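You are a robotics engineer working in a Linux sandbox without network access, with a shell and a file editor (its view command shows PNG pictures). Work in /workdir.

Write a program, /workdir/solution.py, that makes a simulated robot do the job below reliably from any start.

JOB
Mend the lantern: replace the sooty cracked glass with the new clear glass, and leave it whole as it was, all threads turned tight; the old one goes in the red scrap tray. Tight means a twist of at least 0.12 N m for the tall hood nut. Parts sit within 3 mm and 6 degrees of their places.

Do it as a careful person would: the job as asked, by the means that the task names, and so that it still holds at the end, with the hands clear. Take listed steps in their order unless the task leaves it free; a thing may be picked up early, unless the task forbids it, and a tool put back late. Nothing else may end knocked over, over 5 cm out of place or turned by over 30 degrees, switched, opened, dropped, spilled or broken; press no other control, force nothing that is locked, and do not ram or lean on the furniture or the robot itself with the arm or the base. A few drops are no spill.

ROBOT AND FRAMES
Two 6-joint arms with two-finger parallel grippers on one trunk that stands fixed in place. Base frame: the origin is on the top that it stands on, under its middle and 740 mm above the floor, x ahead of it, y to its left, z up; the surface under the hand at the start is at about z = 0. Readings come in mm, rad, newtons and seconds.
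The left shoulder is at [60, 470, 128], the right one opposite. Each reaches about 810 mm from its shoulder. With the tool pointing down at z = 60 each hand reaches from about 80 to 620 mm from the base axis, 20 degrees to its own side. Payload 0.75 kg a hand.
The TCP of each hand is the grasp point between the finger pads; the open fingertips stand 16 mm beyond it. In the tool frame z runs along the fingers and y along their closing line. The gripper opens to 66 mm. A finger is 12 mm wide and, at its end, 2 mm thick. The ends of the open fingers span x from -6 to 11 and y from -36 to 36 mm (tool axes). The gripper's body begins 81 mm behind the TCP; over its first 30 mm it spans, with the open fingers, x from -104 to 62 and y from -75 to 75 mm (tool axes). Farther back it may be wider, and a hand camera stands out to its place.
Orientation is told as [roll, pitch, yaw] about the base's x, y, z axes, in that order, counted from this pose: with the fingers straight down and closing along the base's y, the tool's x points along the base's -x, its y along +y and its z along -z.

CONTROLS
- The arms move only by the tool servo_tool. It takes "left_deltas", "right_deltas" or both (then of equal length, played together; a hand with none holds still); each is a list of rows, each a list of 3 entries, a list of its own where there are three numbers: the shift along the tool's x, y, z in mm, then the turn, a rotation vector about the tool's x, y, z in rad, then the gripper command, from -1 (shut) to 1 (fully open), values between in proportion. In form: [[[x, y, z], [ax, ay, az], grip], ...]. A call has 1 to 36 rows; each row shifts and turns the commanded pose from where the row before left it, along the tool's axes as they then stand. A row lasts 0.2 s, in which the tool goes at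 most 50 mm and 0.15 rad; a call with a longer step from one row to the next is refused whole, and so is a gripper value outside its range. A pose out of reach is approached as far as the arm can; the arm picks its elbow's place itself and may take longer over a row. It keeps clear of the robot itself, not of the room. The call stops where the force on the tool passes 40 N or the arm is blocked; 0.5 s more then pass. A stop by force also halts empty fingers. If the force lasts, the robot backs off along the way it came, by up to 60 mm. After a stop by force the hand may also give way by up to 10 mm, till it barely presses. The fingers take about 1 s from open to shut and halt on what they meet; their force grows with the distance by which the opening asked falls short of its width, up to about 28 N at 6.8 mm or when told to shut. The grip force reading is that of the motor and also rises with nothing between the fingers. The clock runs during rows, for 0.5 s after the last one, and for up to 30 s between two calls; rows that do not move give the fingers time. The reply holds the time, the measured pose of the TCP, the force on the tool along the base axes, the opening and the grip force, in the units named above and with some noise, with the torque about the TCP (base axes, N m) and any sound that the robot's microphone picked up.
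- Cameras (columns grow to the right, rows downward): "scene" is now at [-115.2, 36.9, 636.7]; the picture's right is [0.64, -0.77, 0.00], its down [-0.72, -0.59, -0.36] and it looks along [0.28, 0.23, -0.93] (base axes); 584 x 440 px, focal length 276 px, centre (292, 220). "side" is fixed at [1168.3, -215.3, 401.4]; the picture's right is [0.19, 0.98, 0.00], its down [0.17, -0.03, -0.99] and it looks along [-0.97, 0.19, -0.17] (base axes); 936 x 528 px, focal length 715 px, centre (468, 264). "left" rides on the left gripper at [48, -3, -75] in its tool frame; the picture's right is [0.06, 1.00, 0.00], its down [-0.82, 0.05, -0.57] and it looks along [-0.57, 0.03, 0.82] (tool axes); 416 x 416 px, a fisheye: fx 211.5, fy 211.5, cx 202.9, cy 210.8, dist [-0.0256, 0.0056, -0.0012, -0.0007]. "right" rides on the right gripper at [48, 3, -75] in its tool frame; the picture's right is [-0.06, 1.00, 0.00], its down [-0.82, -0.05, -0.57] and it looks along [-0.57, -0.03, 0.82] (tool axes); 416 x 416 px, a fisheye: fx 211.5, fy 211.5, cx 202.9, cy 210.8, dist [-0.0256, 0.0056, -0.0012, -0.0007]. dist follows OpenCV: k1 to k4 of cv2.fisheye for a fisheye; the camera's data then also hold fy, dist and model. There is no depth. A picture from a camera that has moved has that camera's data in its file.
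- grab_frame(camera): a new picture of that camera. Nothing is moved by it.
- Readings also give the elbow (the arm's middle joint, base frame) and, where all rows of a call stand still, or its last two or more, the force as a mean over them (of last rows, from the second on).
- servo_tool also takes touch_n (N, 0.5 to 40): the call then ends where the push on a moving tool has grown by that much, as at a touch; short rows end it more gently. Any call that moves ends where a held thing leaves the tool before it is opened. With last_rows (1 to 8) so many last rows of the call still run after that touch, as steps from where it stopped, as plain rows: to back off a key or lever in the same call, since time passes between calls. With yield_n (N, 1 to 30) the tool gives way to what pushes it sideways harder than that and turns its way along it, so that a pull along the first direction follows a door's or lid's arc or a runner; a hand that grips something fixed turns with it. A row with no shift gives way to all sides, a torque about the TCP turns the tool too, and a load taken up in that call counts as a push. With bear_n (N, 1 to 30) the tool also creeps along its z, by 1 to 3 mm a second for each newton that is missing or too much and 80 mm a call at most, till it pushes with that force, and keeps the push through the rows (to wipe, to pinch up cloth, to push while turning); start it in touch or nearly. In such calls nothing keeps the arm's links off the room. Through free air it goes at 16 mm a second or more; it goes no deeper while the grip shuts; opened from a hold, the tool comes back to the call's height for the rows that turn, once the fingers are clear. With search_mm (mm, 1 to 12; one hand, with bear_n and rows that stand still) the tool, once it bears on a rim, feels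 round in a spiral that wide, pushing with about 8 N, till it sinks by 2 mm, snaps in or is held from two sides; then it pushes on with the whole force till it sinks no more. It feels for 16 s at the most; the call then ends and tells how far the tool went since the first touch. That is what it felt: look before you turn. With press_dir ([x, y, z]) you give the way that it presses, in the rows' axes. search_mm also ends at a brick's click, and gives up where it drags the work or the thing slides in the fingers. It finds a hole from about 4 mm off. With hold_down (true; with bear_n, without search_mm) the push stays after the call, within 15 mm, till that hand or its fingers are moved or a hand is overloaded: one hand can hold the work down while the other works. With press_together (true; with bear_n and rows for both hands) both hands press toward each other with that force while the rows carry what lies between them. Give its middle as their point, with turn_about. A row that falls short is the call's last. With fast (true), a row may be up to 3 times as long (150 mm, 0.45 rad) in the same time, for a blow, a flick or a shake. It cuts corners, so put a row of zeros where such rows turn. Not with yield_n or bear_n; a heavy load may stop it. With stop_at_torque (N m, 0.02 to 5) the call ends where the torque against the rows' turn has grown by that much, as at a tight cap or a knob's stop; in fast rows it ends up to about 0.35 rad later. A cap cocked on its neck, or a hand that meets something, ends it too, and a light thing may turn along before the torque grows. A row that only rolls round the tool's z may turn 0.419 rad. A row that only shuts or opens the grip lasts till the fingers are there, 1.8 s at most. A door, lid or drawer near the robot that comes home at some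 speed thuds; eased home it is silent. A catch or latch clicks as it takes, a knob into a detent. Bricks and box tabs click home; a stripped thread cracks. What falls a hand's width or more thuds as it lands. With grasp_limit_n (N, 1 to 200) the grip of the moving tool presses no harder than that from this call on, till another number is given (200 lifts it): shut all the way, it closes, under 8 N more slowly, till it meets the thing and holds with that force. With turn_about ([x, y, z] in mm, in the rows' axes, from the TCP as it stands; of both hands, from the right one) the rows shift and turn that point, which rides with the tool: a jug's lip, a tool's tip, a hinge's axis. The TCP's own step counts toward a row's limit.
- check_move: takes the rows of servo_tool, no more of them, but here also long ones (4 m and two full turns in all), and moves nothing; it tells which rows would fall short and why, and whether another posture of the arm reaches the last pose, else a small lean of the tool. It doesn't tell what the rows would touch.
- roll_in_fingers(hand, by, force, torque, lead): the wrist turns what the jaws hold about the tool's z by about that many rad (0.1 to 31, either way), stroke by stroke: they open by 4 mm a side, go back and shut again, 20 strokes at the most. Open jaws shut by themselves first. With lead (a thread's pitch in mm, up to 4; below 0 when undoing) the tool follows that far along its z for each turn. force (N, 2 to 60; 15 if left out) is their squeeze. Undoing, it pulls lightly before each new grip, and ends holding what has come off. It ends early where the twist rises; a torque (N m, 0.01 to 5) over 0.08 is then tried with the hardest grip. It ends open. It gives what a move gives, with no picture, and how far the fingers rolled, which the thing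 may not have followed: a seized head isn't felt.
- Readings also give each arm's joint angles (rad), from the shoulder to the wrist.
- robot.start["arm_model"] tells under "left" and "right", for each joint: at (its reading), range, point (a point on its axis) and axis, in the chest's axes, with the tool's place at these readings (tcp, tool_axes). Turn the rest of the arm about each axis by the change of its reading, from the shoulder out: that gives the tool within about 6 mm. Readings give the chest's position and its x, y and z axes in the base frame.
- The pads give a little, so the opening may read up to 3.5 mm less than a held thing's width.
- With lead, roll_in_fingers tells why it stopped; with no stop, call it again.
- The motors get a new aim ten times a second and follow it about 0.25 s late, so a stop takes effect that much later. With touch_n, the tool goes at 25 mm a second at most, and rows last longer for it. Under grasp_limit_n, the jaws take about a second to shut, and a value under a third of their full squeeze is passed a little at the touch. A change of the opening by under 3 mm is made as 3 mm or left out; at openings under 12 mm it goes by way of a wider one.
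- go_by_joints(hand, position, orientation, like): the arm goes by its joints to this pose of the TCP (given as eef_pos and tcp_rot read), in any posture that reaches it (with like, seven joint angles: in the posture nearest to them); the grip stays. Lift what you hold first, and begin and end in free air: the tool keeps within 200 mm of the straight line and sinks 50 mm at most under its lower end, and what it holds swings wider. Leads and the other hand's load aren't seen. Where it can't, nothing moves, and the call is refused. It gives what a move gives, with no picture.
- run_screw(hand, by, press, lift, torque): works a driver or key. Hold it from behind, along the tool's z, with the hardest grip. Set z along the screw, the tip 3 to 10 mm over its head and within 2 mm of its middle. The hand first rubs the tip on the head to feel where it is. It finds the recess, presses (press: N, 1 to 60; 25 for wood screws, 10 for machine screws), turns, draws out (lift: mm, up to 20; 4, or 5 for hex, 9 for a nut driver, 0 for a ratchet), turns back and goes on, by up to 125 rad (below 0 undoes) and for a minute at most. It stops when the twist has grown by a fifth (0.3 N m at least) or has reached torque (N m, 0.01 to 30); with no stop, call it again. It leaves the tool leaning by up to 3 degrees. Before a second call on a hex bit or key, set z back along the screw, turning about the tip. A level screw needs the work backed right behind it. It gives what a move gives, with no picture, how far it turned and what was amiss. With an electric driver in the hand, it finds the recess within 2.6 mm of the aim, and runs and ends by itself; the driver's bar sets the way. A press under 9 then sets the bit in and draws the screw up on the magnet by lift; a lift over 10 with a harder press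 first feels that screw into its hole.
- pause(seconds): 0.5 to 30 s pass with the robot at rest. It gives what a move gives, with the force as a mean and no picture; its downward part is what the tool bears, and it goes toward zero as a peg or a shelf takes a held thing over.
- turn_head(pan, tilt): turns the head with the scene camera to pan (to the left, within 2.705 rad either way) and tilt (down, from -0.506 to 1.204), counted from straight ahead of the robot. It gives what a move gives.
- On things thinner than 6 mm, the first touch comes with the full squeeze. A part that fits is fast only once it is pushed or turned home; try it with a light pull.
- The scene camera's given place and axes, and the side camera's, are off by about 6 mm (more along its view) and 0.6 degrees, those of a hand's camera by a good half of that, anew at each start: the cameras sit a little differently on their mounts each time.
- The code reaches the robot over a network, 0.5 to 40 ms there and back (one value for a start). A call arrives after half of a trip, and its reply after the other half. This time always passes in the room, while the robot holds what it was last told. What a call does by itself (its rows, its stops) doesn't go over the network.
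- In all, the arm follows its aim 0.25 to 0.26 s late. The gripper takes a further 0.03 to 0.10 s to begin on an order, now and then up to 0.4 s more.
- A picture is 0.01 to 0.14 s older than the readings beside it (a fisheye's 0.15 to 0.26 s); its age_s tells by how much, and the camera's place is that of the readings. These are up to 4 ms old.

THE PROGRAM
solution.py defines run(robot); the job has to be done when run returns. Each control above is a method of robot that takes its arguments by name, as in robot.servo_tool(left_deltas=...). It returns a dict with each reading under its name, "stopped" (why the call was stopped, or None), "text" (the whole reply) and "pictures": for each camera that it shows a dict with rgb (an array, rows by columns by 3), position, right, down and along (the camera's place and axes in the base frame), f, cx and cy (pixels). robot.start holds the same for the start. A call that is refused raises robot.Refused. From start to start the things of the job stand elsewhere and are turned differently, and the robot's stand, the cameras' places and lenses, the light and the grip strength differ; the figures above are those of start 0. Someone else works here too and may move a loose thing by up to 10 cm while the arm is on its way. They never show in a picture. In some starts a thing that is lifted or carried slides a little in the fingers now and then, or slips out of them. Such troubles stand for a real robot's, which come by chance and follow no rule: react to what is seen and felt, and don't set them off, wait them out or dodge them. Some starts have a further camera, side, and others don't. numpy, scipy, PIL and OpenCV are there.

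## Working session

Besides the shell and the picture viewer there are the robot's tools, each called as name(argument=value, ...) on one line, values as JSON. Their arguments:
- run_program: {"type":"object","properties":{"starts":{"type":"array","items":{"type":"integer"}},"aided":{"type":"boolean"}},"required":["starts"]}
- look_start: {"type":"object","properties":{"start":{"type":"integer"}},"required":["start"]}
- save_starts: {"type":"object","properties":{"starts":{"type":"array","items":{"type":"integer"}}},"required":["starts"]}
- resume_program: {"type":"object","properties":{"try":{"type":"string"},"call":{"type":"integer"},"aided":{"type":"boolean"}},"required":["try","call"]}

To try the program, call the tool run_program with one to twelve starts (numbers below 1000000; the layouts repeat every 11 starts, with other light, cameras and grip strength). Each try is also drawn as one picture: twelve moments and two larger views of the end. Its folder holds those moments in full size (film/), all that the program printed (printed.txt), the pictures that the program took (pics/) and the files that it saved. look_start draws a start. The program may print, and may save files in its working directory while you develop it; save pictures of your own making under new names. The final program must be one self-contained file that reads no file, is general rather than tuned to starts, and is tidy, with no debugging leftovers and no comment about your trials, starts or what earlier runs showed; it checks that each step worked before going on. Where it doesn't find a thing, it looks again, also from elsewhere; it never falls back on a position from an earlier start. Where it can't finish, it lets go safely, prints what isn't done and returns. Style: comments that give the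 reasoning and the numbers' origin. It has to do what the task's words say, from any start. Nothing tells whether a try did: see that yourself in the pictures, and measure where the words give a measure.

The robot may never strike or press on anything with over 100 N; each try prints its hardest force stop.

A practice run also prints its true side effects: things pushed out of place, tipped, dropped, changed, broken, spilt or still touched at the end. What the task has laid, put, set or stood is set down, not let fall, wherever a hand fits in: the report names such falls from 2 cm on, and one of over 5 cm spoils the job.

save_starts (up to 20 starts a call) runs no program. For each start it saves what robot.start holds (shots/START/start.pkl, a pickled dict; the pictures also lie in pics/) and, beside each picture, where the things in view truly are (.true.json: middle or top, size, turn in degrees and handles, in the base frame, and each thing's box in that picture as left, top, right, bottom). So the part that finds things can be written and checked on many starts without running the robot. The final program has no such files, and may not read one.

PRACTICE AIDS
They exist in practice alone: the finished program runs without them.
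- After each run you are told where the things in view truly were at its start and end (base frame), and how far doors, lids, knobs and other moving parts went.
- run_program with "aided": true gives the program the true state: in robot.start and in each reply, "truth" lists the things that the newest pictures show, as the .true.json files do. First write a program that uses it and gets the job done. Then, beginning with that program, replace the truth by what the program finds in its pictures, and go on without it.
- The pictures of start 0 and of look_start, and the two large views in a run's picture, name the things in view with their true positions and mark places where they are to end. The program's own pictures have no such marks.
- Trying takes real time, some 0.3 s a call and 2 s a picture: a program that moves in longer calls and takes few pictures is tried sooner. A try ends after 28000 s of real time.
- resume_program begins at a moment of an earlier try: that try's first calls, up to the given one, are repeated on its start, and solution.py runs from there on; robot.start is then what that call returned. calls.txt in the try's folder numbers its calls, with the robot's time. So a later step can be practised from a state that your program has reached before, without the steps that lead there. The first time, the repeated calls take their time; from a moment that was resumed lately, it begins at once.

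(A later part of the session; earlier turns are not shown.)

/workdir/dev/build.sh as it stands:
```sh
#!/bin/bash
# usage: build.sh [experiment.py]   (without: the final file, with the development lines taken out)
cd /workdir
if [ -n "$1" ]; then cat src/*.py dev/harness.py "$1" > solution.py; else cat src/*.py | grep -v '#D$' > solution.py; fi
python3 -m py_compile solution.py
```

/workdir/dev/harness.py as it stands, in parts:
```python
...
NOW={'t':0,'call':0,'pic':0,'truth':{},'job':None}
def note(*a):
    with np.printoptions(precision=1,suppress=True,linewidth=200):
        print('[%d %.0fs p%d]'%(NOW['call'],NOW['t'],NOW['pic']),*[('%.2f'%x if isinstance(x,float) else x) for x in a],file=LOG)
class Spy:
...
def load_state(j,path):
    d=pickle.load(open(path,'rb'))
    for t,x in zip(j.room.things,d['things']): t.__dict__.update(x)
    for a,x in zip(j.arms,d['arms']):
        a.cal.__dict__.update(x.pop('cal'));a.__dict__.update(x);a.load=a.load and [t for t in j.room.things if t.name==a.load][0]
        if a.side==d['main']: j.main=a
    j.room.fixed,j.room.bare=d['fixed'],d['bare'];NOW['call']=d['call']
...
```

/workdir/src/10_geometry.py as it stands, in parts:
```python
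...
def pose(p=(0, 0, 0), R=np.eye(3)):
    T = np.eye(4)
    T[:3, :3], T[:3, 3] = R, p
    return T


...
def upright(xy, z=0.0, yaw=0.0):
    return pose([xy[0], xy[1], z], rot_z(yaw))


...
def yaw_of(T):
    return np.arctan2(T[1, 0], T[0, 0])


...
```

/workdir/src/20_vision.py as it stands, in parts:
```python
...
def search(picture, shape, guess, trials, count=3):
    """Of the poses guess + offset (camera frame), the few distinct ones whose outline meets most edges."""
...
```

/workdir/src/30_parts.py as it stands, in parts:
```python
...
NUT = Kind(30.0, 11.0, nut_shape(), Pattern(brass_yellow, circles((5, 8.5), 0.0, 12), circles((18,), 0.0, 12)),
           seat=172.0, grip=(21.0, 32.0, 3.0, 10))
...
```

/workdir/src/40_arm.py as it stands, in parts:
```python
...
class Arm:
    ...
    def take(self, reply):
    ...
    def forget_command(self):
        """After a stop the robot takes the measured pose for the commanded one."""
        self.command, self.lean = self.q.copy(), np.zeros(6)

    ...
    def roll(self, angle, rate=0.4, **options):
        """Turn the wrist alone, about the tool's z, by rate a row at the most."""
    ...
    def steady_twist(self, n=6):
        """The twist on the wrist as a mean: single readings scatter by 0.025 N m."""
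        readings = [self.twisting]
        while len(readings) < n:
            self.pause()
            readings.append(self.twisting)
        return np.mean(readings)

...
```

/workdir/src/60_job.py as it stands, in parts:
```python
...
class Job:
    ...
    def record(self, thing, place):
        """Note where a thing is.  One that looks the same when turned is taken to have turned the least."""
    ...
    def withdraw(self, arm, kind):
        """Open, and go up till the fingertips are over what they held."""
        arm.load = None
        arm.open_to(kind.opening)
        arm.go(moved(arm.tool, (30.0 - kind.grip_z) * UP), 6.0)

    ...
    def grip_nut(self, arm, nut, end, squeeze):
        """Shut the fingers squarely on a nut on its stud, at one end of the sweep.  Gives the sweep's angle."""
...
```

```bash
cd /workdir; grep -v "near \|own \|held " runs/015_start3/log.txt | cut -c1-330 | awk '/slow/{printf "%s ", $5; next} {print}' | sed 's/T(208,79,30 y-36 t0)//'
```

```text
[890 1052s p0] time_s: 1051.7
left_eef_pos: [77.2, 155.4, 227.7]
left_tcp_rot: [-0.033, 0.028, -1.44]
left_wrist_force: [0.8, -7.6, 2.4]
left_mean force: [0.71, -7.87, 2.75]
left_ft_torque: [0.07, -0.08, -0.01]
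left_gripper_width: 31.7
left_gripper_force: 0.2
left_joint angles: [1.494, -0.129, 0.0, 1.719, 0.035, 1.58, 0.054]
left_elbow: [62.1, 450.1, 433.0]
right_eef_pos: [310.7, -470.8, 331.9]
right_tcp_rot: [0.008, -0.052, 0.009]
right_wrist_force: [-0.4, 0.1, -0.8]
right_mean force: [-0.06, -0.14, -0.21]
right_ft_torque: [0.02, 0.04, -0.02]
right_gripper_width: 65.9
right_gripper_force: 0.1
right_joint angles: [-0.01, -0.335, 0.0, 1.566, 0.01, 1.861, -0.017]
right_elbow: [17.1, -470.0, 430.9]
chest position: [-0.1, -0.3, 127.9]
chest axes: [[1.0, 0.0, 0.0], [0.0, 1.0, 0.0], [0.0, 0.0, 1.0]]
head pan, tilt: [-1.3, 1.199]
[903 1067s p3] gripped first nut miss 0.47 rise 1.73 w 21.40 T(97,101,174 y-60 t0)  T(75,148,149 y116 t0)
[904 1070s p3] stroke p [101.4 103.  175.5] tilt [-0.   0.2] roll -2.63 F [ 0.4 -3.7 -0.3] tw 0.016 w 20.00 8.70
[912 1079s p4] gripped first nut miss 0.60 rise 1.17 w 20.30 T(97,103,173 y11 t0)  T(76,150,149 y116 t0)
0.034 0.038 0.018 0.036 0.017 0.029 0.031 0.020 0.041 0.037 0.039 0.039 0.022 0.028 0.028 0.053 0.074 0.027 0.069 0.058 0.040 0.045 0.010 0.028 0.023 0.034 [975 1136s p5] gripped first nut miss 0.47 rise 0.60 w 21.40 T(98,103,173 y69 t0)  T(76,150,149 y117 t0)
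0.034 0.042 0.030 0.028 0.047 0.051 0.028 0.050 0.042 0.035 0.039 0.065 0.019 0.059 0.019 0.038 0.015 0.067 0.053 0.019 0.062 0.013 0.017 0.040 0.038 0.021 [1038 1192s p6] gripped first nut miss 0.45 rise 0.09 w 20.00 T(98,102,172 y135 t0)  T(76,149,149 y117 t0)
0.030 0.027 0.063 0.037 0.052 0.118 [1057 1209s p7] T(95,103,172 y72 t0)  T(74,151,150 y115 t0)
[1065 1216s p8] gripped first nut miss 0.48 rise -0.73 w 21.40 T(95,103,172 y72 t0)  T(75,151,149 y115 t0)
[1071 1222s p8] tight 10 0.046 wind -0.0110 q 2.714 [-0.8  5.9  0.3]
[1077 1227s p8] tight 10 -0.017 wind -0.0046 q 2.668 [-0.7  5.5  0. ]
[1083 1234s p8] tight 10 -0.018 wind 0.0019 q 2.621 [-0.5  4.8 -0. ]
[1085 1234s p9] T(95,103,172 y72 t0)  T(75,150,149 y115 t0)
[1091 1240s p9] tight 10 0.007 wind -0.0049 q 2.588 [-0.3  2.7  0. ]
[1097 1246s p9] tight 10 0.033 wind -0.0092 q 2.552 [-0.3  2.1  0.6]
[1103 1252s p9] tight 10 0.023 wind -0.0111 q 2.514 [-0.7  1.1  1.1]
[1105 1254s p10] T(95,102,172 y72 t0)  T(75,150,149 y115 t0)
[1111 1260s p10] tight 10 0.040 wind -0.0119 q 2.475 [-0.6  1.8  0.4]
[1117 1266s p10] tight 10 0.007 wind -0.0078 q 2.431 [-0.6  1.1  1. ]
[1123 1271s p10] tight 10 0.059 wind -0.0130 q 2.396 [-0.5  1.5  0.7]
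[1125 1272s p11] T(95,102,172 y72 t0)  T(75,150,149 y115 t0)
[1131 1278s p11] tight 10 0.077 wind -0.0147 q 2.358 [-0.8  2.1  0.4]
[1133 1279s p12] T(95,102,172 y72 t0)  T(75,150,149 y115 t0)
[1143 1287s p13] gripped first nut miss 0.71 rise -0.73 w 21.10 T(95,102,172 y72 t0)  T(75,150,149 y115 t0)
[1149 1293s p13] tight 25 0.103 wind -0.0144 q 2.716 [-0.1  2.4  1.9]
[1155 1299s p13] tight 25 0.082 wind -0.0158 q 2.677 [-0.1  1.9  2.4]
[1161 1305s p13] tight 25 0.054 wind -0.0079 q 2.630 [ 0.2 -1.4  3.5]
[1163 1306s p14] T(95,102,172 y71 t0)  T(75,150,149 y115 t0)
[1169 1312s p14] tight 25 0.038 wind -0.0122 q 2.594 [0.1 0.  0.7]
[1175 1317s p14] tight 25 0.022 wind -0.0084 q 2.550 [0.  2.8 0.2]
[1181 1323s p14] tight 25 -0.013 wind -0.0003 q 2.502 [0.2 1.9 2.9]
[1183 1324s p15] T(95,102,172 y72 t0)  T(75,150,149 y115 t0)
[1189 1330s p15] tight 25 -0.051 wind -0.0006 q 2.462 [ 0.3 -2.3  4.2]
[1195 1336s p15] tight 25 -0.028 wind -0.0063 q 2.428 [ 0.7 -0.8  1.5]
[1201 1342s p15] tight 25 0.027 wind -0.0137 q 2.395 [ 0.6 -0.5  1.2]
[1203 1343s p16] T(95,102,172 y72 t0)  T(75,150,149 y115 t0)
[1209 1349s p16] tight 25 0.120 wind -0.0200 q 2.362 [-0.5  3.1  0.1]
[1211 1350s p17] T(95,102,172 y72 t0)  T(75,150,149 y115 t0)
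[1216 1359s p18] grip second nut 1.97 0.00 0.00
[1224 1367s p19] shut p [209.9  81.   31.9] tilt [0.2 0.2] roll 0.05 F [ 0.5 -0.4  3.6] tw -0.020 w 20.00 9.50
[1240 1389s p21]   steered [-0.2 -0.1 -7.9] [-0.2  0.2 -0.1]
[1245 1392s p21]   trace -2.6 2.5 -14.0 -0 | 0.5 1.7 -12.4 2 | 0.2 -0.0 -10.7 2 | -0.5 -0.2 -8.9 1 | -0.2 -0.1 -7.9 2 | 0.1 -0.1 -6.5 0 | 0.1 -0.0 -5.8 4 | 0.5 -0.1 -4.3 5 | 0.6 0.1 -3.4 8
[1247 1393s p22] TRIAL (0, 0) 3.40 [ -0.3  -0.9   4.3  -0.2   0.4 131.1] T(95,102,172 y72 t0) T(51,197,177 y90 t0) T(75,150,149 y115 t0)
[1255 1401s p23]   steered [ 0.1  0.2 -9.5] [-0.5 -0.3 -0.4]
[1260 1404s p23]   trace -0.6 0.0 -15.9 0 | -0.6 -1.7 -12.8 3 | 1.1 -0.6 -9.5 2 | 0.1 0.2 -9.5 -2 | -0.1 -0.1 -8.2 3 | -0.1 -0.3 -6.7 -2 | 0.3 -0.5 -4.7 0 | 0.3 -0.5 -4.7 7
[1262 1405s p24] TRIAL (0, 0) 4.73 [ -0.1  -3.7   4.4  -0.2   1.1 135. ] T(94,103,172 y71 t0) T(52,198,177 y88 t0) T(75,151,149 y114 t0)
[1264 1408s p24] Traceback (most recent call last):
  File "solution.py", line 1729, in run
    j.sight_past(a,j.lantern,lambda:tool(20))
    ~~~~~~~~~~~~^^^^^^^^^^^^^^^^^^^^^^^^^^^^^
  File "solution.py", line 1452, in sight_past
    self.room.travel(arm, views[np.argmax(np.minimum(gaps, 50) - [0.01 * arm.distance(T[:3, 3]) for T in views])])
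    ~~~~~~~~~~~~~~~~^^^^^^^^^^^^^^^^^^^^^^^^^^^^^^^^^^^^^^^^^^^^^^^^^^^^^^^^^^^^^^^^^^^^^^^^^^^^^^^^^^^^^^^^^^^^^^
  File "solution.py", line 1038, in travel
    if not arm.follow(self.route(arm, goal)):
           ~~~~~~~~~~^^^^^^^^^^^^^^^^^^^^^^^
  File "solution.py", line 748, in follow
    return self.send(commands + commands[-1:] * rest, **options)
           ~~~~~~~~~^^^^^^^^^^^^^^^^^^^^^^^^^^^^^^^^^^^^^^^^^^^^
  File "solution.py", line 732, in send
    stopped = self.run_rows(self.rows(commands), **options)
  File "solution.py", line 723, in run_rows
    self.take(self.robot.servo_tool(**{self.side + "_deltas": rows[i:i + 36]}, **options))
    ~~~~~~~~~^^^^^^^^^^^^^^^^^^^^^^^^^^^^^^^^^^^^^^^^^^^^^^^^^^^^^^^^^^^^^^^^^^^^^^^^^^^^^
  File "solution.py", line 689, in take
    raise Slip
<run_path>.Slip
```

```bash
cd /workdir; grep -h "break" runs/014_start*/log.txt | awk '{printf "%s ", $5; if(NR%4==0) printf "| "}'; echo; cat > dev/x2.py <<'E'
def tn(j):
    t=[t for t in NOW['truth'] if 'nut' in t['name'] and t['centre'][2]>100 and t['centre'][1]<150]; l=[t for t in NOW['truth'] if 'tank' in t['name']]
    return 'nut y%s top %s lant %s y%s'%(t[0]['yaw'],t[0]['foot_top_z'][1],l[0]['centre'][:2],l[0]['yaw']) if t and l else '-'
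def peek(j,a):
    a.robot.grab_frame(camera=a.side); return tn(j)
def ramp_test(j,a,n,step,count,limit,tag):
    j.grip_nut(a,n,int(step>0),200);note(tag,'gf',a.reply[a.side+'_gripper_force'],peek(j,a))
    for i in range(count):
        a.roll(step);first=a.twisting
        tw=a.steady_twist(5)
        note(tag,'first %.3f mean %.3f wind %.4f w %.1f'%(first,tw,a.command[5]-a.q[5],a.width),peek(j,a))
        if abs(tw)>limit: break
def run(robot):
    j=NOW['job']=Job(Spy(robot))
    load_state(j,'/workdir/runs/014_start3/state12.pkl')
    for t in (j.collar,j.hood,j.new): t.rise=0.0
    a=j.main;n1,n2=j.nuts;n1.rise=2.0
    j.record(j.lantern,upright(j.lantern.pose[:2,3],149,yaw_of(j.lantern.pose)))
    try:
        for k in range(5):
            angle=j.grip_nut(a,n1,1,5);q=a.q[5]
            s=a.roll(angle,stop_at_torque=0.06);note('stroke',s,'turned %.2f tw %.3f'%(a.q[5]-q,a.twisting),peek(j,a))
        ramp_test(j,a,n1,-0.03,14,0.3,'undo0')
        for k in range(1):
            angle=j.grip_nut(a,n1,1,5);q=a.q[5]
            s=a.roll(2.0,stop_at_torque=0.06);note('stroke',s,'turned %.2f tw %.3f'%(a.q[5]-q,a.twisting),peek(j,a))
        ramp_test(j,a,n1,0.03,22,0.3,'tight1')
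        ramp_test(j,a,n1,-0.03,20,0.3,'undo1')
        j.grip_nut(a,n1,1,10)
        a.take(a.robot.roll_in_fingers(hand=a.side,by=1.5,force=8,torque=0.17,lead=0.8));a.forget_command();note('rif',a.twisting,peek(j,a))
        a.grip=float(np.clip(a.width/33-1,-1,1))
        ramp_test(j,a,n1,-0.03,20,0.3,'undo2')
        j.grip_nut(a,n1,1,200)
        for k in range(8):
            q=a.q[5];s=a.roll(0.2,rate=0.05,stop_at_torque=0.15);note('hard',s,'turned %.2f tw %.3f'%(a.q[5]-q,a.twisting),peek(j,a))
            if s: break
        ramp_test(j,a,n1,-0.03,20,0.3,'undo3')
        j.withdraw(a,NUT)
    except Exception: note(traceback.format_exc())
E
dev/build.sh dev/x2.py
```

```text
-0.094 -0.085 -0.087 -0.076 | -0.089 -0.070 -0.056 -0.075 | -0.056 -0.074 -0.055 -0.052 | -0.038 0.024 0.027 0.013 | -0.013 -0.023 -0.005 0.004 | -0.067 -0.062 -0.079 -0.071 | -0.104 -0.094 -0.099 -0.056 | -0.033 -0.049 -0.020 -0.031 | -0.051 -0.091 -0.057 -0.089 | -0.079 -0.052 -0.053 -0.072 | 
```

resume_program(try="014_start3", call=888, aided=true)

```text
start 3: the program ran to its end; ended at 1742 s after 757 calls; force stops 0; side effects: none; picture: runs/016_start3/film.png
truly, at the start (base frame, mm): lantern tank middle [68.0, 150.0, 75.0], turned 117.0 degrees; new clear glass middle [-241.0, 177.0, 43.0], turned 59.0 degrees; green hood middle [66.0, 149.0, 154.0], turned 117.0 degrees; tall hood nut middle [90.0, 103.0, 157.0], turned 117.0 degrees; tall hood nut middle [42.0, 195.0, 157.0], turned 117.0 degrees; sooty cracked glass middle [66.0, 149.0, 101.0], turned 117.0 degrees; scrap top [239.0, -240.0, 4.0], turned 116.0 degrees; red scrap tray middle [239.0, -240.0, 13.0], turned 116.0 degrees
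truly, at the end (base frame, mm): lantern tank middle [102.0, 134.0, 75.0], turned 68.0 degrees; new clear glass middle [100.0, 135.0, 101.0], turned 82.0 degrees; green hood middle [100.0, 134.0, 154.0], turned 69.0 degrees; tall hood nut middle [81.0, 86.0, 157.0], turned 41.0 degrees; tall hood nut middle [208.0, 79.0, 15.0], turned -36.0 degrees; sooty cracked glass middle [239.0, -241.0, 39.0], turned 86.0 degrees; scrap top [239.0, -240.0, 4.0], turned 116.0 degrees; lantern leaflet middle [-187.0, -132.0, 133.0], turned 142.0 degrees; spare glass board middle [-220.0, 176.0, 4.0], turned 135.0 degrees; red scrap tray middle [239.0, -240.0, 13.0], turned 116.0 degrees
```

```bash
cd /workdir; grep  "^\[" runs/016_start3/log.txt | grep -v "near \|own \|held \|gripped\|STOP" | cut -d']' -f2- | sed 's/first //;s/mean //;s/wind //;s/top 172 //;s/lant //;s/\.0//g' | cut -c1-420
```

```text
 time_s: 1051.7
 stroke None turned -5.39 tw 009 nut y13 top 173 [76, 149] y117
 stroke None turned -5.39 tw 004 nut y63 top 173 [76, 149] y117
 stroke None turned -5.39 tw 034 nut y114 top 172 [76, 149] y117
 stroke stopped in row 5 (left hand): the torque grew by the amount asked; the commanded pose is now the measured one turned -1.43 tw -025 nut y70 top 172 [79, 149] y114
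 stroke stopped in row 10 (left hand): the torque grew by the amount asked; the commanded pose is now the measured one turned -34 tw -003 nut y62 top 172 [82, 148] y110
 undo0 gf 33.10 nut y61 top 172 [82, 147] y110
 undo0 -006 044 -0078 w 19.5 nut y61 top 172 [82, 147] y110
 undo0 -073 -026 -0055 w 19.5 nut y61 top 172 [82, 147] y110
 undo0 -0.134 -095 -0038 w 19.4 nut y62 top 172 [82, 147] y110
 undo0 -0.172 -098 0042 w 19.4 nut y62 top 172 [82, 147] y110
 undo0 -0.156 -095 -0052 w 19.4 nut y64 top 172 [82, 147] y110
 undo0 -0.107 -079 -0042 w 19.4 nut y65 top 172 [82, 147] y110
 undo0 -0.139 -097 0030 w 19.4 nut y67 top 172 [82, 147] y110
 undo0 -0.124 -077 -0055 w 19.4 nut y69 top 172 [82, 146] y110
 undo0 -074 -070 -0080 w 19.4 nut y70 top 172 [82, 146] y110
 undo0 -0.151 -0.108 0017 w 19.4 nut y71 top 172 [82, 146] y110
 undo0 -096 -071 -0061 w 19.4 nut y74 top 172 [82, 146] y110
 undo0 -087 -071 -0071 w 19.4 nut y75 top 172 [82, 146] y110
 undo0 -0.121 -074 -0024 w 19.4 nut y77 top 172 [82, 146] y110
 undo0 -099 -072 -0063 w 19.4 nut y78 top 172 [82, 146] y110
 stroke stopped in row 5 (left hand): the torque grew by the amount asked; the commanded pose is now the measured one turned -1.56 tw -043 nut y56 top 172 [78, 152] y104
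 far lantern 0.79 150 [ 82.5 135.9 149.6] 0.75
 tight1 gf 33.30 nut y47 top 172 [80, 135] y95
 tight1 0.172 0.112 -0127 w 19.4 nut y46 top 172 [80, 135] y95
 tight1 0.159 0.112 -0133 w 19.4 nut y45 top 172 [80, 135] y94
 tight1 0.174 0.157 -0203 w 19.4 nut y44 top 172 [80, 135] y94
 tight1 0.220 0.133 -0165 w 19.4 nut y42 top 172 [80, 135] y94
 tight1 0.222 0.143 -0122 w 19.4 nut y40 top 172 [80, 135] y94
 tight1 0.244 0.198 -0172 w 19.4 nut y39 top 172 [80, 135] y94
 tight1 0.214 0.174 -0231 w 19.4 nut y38 top 172 [80, 136] y93
 tight1 0.258 0.203 -0200 w 19.4 nut y36 top 172 [80, 136] y93
 tight1 0.309 0.221 -0242 w 19.4 nut y35 top 172 [80, 136] y93
 tight1 0.268 0.181 -0119 w 19.5 nut y33 top 172 [80, 136] y92
 tight1 0.330 0.245 -0184 w 19.5 nut y32 top 172 [80, 136] y92
 tight1 0.281 0.209 -0225 w 19.5 nut y30 top 172 [81, 136] y91
 tight1 0.248 0.212 -0185 w 19.5 nut y29 top 172 [82, 136] y90
 tight1 0.262 0.211 -0257 w 19.5 nut y27 top 172 [82, 136] y89
 tight1 0.319 0.244 -0282 w 19.5 nut y26 top 172 [83, 136] y89
 tight1 0.185 0.162 -0164 w 19.5 nut y24 top 172 [84, 136] y87
 tight1 0.238 0.208 -0179 w 19.5 nut y22 top 172 [85, 136] y86
 tight1 0.257 0.195 -0213 w 19.5 nut y20 top 172 [86, 136] y85
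 tight1 0.247 0.205 -0249 w 19.5 nut y19 top 172 [87, 136] y84
 tight1 0.265 0.210 -0239 w 19.5 nut y17 top 172 [88, 136] y82
 tight1 0.237 0.180 -0239 w 19.5 nut y15 top 172 [89, 136] y81
 tight1 0.215 0.183 -0187 w 19.5 nut y14 top 172 [90, 136] y80
 far lantern 0.54 252 [ 92.5 137.2 149.1] 0.47
 far lantern 0.57 217 [ 92.7 136.8 149.3] 0.64
 far lantern 0.58 255 [ 92.4 137.  149.7] 0.50
 far lantern 0.64 247 [ 92.3 136.8 149.3] 0.79
 far lantern 0.61 255 [ 92.4 136.1 149.1] 0.45
 far lantern 0.75 192 [ 92.5 136.9 149.1] 0.59
 undo1 gf 32.80 nut y14 top 172 [90, 136] y80
 undo1 039 052 -0049 w 19.5 nut y13 top 172 [90, 136] y80
 undo1 -020 -007 0043 w 19.5 nut y13 top 172 [90, 136] y80
 undo1 -074 -065 0056 w 19.4 nut y14 top 172 [90, 136] y80
 undo1 -0.164 -0.118 0063 w 19.4 nut y14 top 172 [90, 136] y80
 undo1 -0.218 -0.164 0178 w 19.4 nut y14 top 172 [90, 136] y80
 undo1 -0.240 -0.164 0171 w 19.4 nut y15 top 172 [90, 136] y80
 undo1 -0.269 -0.186 0178 w 19.4 nut y16 top 172 [90, 136] y80
 undo1 -0.278 -0.195 0178 w 19.5 nut y17 top 172 [90, 135] y80
 undo1 -0.307 -0.194 0160 w 19.5 nut y19 top 172 [90, 135] y80
 undo1 -0.304 -0.209 0192 w 19.5 nut y21 top 172 [90, 135] y80
 undo1 -0.259 -0.154 0118 w 19.5 nut y23 top 172 [90, 135] y80
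 undo1 -0.253 -0.147 0058 w 19.5 nut y25 top 172 [90, 135] y80
 undo1 -0.226 -0.156 0175 w 19.5 nut y26 top 172 [90, 135] y80
 undo1 -0.200 -0.132 0126 w 19.5 nut y28 top 172 [90, 135] y80
 undo1 -0.165 -0.137 0100 w 19.5 nut y30 top 172 [90, 135] y80
 undo1 -0.175 -099 0116 w 19.5 nut y31 top 172 [90, 136] y80
 undo1 -0.122 -0.112 0141 w 19.5 nut y33 top 172 [90, 135] y80
 undo1 -0.155 -091 0037 w 19.5 nut y35 top 172 [90, 135] y80
 undo1 -0.126 -069 0063 w 19.4 nut y37 top 172 [90, 135] y80
 undo1 -0.111 -066 0079 w 19.4 nut y39 top 172 [90, 135] y80
 TEXT roll_in_fingers ['fingers rolled: 1.501', 'strokes: 2']
 rif 03 nut y38 top 172 [89, 136] y84
 undo2 gf 32.90 nut y38 top 172 [89, 136] y84
 undo2 -0.110 -090 0158 w 20.6 nut y39 top 172 [89, 136] y84
 undo2 -0.111 -092 0167 w 20.6 nut y41 top 172 [89, 136] y84
 undo2 -0.131 -090 0149 w 20.6 nut y43 top 172 [89, 136] y84
 undo2 -0.110 -069 0186 w 20.6 nut y45 top 172 [89, 136] y84
 undo2 -083 -064 0195 w 20.6 nut y47 top 172 [89, 136] y84
 undo2 -061 -082 0173 w 20.6 nut y49 top 172 [89, 136] y84
 undo2 -075 -081 0158 w 20.6 nut y51 top 172 [89, 136] y84
 undo2 -0.103 -047 0158 w 20.6 nut y52 top 172 [89, 136] y84
 undo2 -0.106 -069 0125 w 20.6 nut y55 top 172 [89, 136] y84
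 undo2 -051 -054 0166 w 20.6 nut y56 top 172 [89, 136] y84
 undo2 -025 -043 0131 w 20.6 nut y58 top 172 [89, 136] y84
 undo2 -075 -055 0143 w 20.6 nut y60 top 172 [88, 136] y84
 undo2 -041 -038 0104 w 20.6 nut y62 top 172 [88, 136] y84
 undo2 -063 -050 0177 w 20.6 nut y64 top 172 [88, 137] y84
 undo2 -032 -033 0107 w 20.6 nut y66 top 172 [88, 137] y84
 undo2 -052 -029 0139 w 20.6 nut y67 top 172 [88, 137] y84
 undo2 -012 -036 0101 w 20.5 nut y69 top 172 [88, 137] y84
 undo2 -050 -050 0153 w 20.5 nut y71 top 172 [88, 137] y84
 undo2 -018 -035 0129 w 20.5 nut y73 top 172 [88, 137] y84
 undo2 -035 -028 0099 w 20.5 nut y75 top 172 [88, 137] y84
 hard None turned -0.19 tw 071 nut y65 top 172 [88, 137] y84
 hard None turned -0.19 tw 0.117 nut y54 top 172 [88, 137] y84
 hard None turned -0.20 tw 085 nut y47 top 172 [88, 137] y84
 hard None turned -0.19 tw 0.143 nut y46 top 172 [88, 137] y84
 hard None turned -0.19 tw 0.200 nut y36 top 172 [88, 137] y84
 hard None turned -0.19 tw 0.310 nut y26 top 172 [88, 137] y84
 hard None turned -0.20 tw 0.246 nut y16 top 172 [94, 136] y78
 hard None turned -0.20 tw 0.220 nut y5 top 172 [102, 133] y67
 far lantern 0.70 167 [104.1 135.2 149.3] 0.16
 undo3 gf 32.60 nut y5 top 172 [102, 133] y67
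 undo3 -0.237 -0.176 0166 w 19.5 nut y6 top 172 [102, 133] y67
 undo3 -0.269 -0.216 0205 w 19.5 nut y7 top 172 [102, 133] y67
 undo3 -0.159 -0.170 0185 w 19.5 nut y9 top 172 [102, 134] y68
 undo3 -0.273 -0.189 0217 w 19.5 nut y10 top 172 [102, 134] y68
 undo3 -0.223 -0.172 0214 w 19.5 nut y12 top 172 [102, 134] y68
 undo3 -0.211 -0.153 0162 w 19.5 nut y14 top 172 [102, 134] y68
 undo3 -0.206 -0.155 0198 w 19.5 nut y16 top 172 [102, 134] y68
 undo3 -0.193 -0.143 0176 w 19.5 nut y17 top 172 [102, 134] y68
 undo3 -0.160 -0.114 0090 w 19.5 nut y20 top 172 [102, 134] y68
 undo3 -0.184 -0.124 0132 w 19.5 nut y21 top 172 [102, 134] y68
 undo3 -0.121 -098 0106 w 19.5 nut y23 top 172 [102, 134] y68
 undo3 -0.141 -0.117 0152 w 19.5 nut y25 top 172 [102, 134] y68
 undo3 -0.103 -0.100 0149 w 19.5 nut y27 top 172 [102, 134] y68
 undo3 -0.139 -083 0126 w 19.5 nut y29 top 172 [102, 134] y68
 undo3 -0.117 -071 0113 w 19.4 nut y33 top 172 [102, 134] y68
 undo3 -077 -060 0074 w 19.4 nut y35 top 172 [102, 134] y68
 undo3 -074 -079 0081 w 19.4 nut y36 top 172 [102, 134] y68
 undo3 -095 -079 0092 w 19.4 nut y38 top 172 [102, 134] y68
 undo3 -075 -045 0057 w 19.4 nut y40 top 172 [102, 134] y68
 undo3 -0.107 -072 0122 w 19.4 nut y41 top 172 [102, 134] y68
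```

```bash
cd /workdir; for s in 0 1 3 4 6 10; do echo "== $s"; grep "gripped\|lift test" runs/014_start$s/log.txt | head -22 | python3 -c "
import sys,re
for l in sys.stdin:
    if 'lift' in l: print('   LIFT',l.split('test')[1].strip(),end=' |');continue
    m=re.findall(r'T\((.*?)\)',l);r=re.search(r'miss (\S+) rise (\S+)',l)
    t=m[-1].replace(',149','').replace(' t0','');print(' %s r%.1f;'%(t,float(r.group(2))),end='')
print()"; done
```

```text
== 0
 -1,193 y-151 r0.5; -1,193 y-151 r0.5; -1,194 y-150 r1.4; 1,193 y-150 r1.9; 2,192 y-151 r2.6; 2,192 y-151 r3.2; 2,192 y-150 r4.2; 3,192 y-150 r4.5;   LIFT 4.34 4.60 |
== 1
 166,2 y146 r0.6; 167,2 y147 r1.2; 167,2 y147 r1.6; 168,2 y145 r2.2; 169,2 y145 r2.8; 172,3 y146 r4.0; 173,4 y146 r4.5; 173,4 y146 r4.8;   LIFT 0.00 7.49 | 173,4 y146 r5.6;   LIFT 0.00 5.68 |== 3
 68,150 y117 r0.5; 68,150 y118 r0.9; 68,150 y117 r1.6; 68,150 y117 r2.0; 68,150 y118 r2.8; 69 y117 r3.3; 70,151 y119 r4.1; 70,151 y119 r4.3;   LIFT 2.73 3.80 | 71,151 y119 r-0.3; 70,152 y119 r0.5; 70,152 y119 r1.0; 70,152 y119 r1.8; 70,152 y119 r2.6; 70,152 y119 r3.3; 70,152 y119 r3.8; 69,151 y120 r4.7;   LIFT 3.12 4.38 | 70,151 y119 r2.6; 71,151 y119 r2.2; 71,151 y119 r1.3; 75 y116 r1.1;
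== 4
 176,-112 y148 r-0.3; 176,-112 y148 r0.4; 176,-113 y147 r0.8; 176,-113 y148 r1.4; 177,-113 y148 r2.2; 177,-113 y148 r3.0; 178,-113 y149 r4.0; 178,-113 y149 r4.5;   LIFT 1.91 2.84 | 178,-113 y149 r0.9; 177,-113 y148 r0.8; 176,-114 y150 r1.4; 176,-114 y150 r1.7; 176,-114 y150 r2.6; 175,-114 y151 r2.7; 174,-114 y151 r3.8; 174,-114 y151 r4.5;   LIFT 2.62 5.40 | 174,-114 y151 r5.4;   LIFT 0.00 7.75 | 169,-119 y160 r4.7;   LIFT 2.12 3.88 |
== 6
 55,-135 y-87 r-0.6; 54,-136 y-87 r0.1; 54,-136 y-86 r1.0; 54,-136 y-87 r1.7; 54,-136 y-87 r2.6; 54,-135 y-87 r3.0; 54,-135 y-87 r3.6; 54,-135 y-86 r4.5;   LIFT 4.66 5.20 | 54,-135 y-86 r0.6; 58,-132 y-82 r0.9; 58,-132 y-82 r0.9; 57,-133 y-80 r1.4; 57,-133 y-80 r1.9; 57,-133 y-80 r2.4; 59,-131 y-78 r2.7; 59,-131 y-78 r3.2; 58,-132 y-78 r3.4; 59,-132 y-78 r3.8; 59,-132 y-78 r4.1; 58,-133 y-77 r4.6; 58,-131 y-77 r5.1;
== 10
 157,-32 y147 r-0.2; 157,-33 y147 r0.3; 158,-32 y147 r1.1; 158,-32 y148 r1.9; 158,-32 y148 r2.5; 159,-33 y147 r3.3; 159,-33 y148 r3.9; 160,-34 y147 r4.5;   LIFT 5.23 5.81 | 160,-34 y147 r0.4; 156,-33 y146 r0.3; 156,-33 y147 r1.2; 155,-32 y146 r1.7; 155,-33 y146 r2.5; 154,-33 y147 r3.3; 154,-33 y147 r3.9; 153,-34 y148 r4.5;   LIFT 7.62 7.60 |Traceback (most recent call last):
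  File "<string>", line 6, in <module>
    t=m[-1].replace(',149','').replace(' t0','');print(' %s r%.1f;'%(t,float(r.group(2))),end='')
      ~^^^^
IndexError: list index out of range
```

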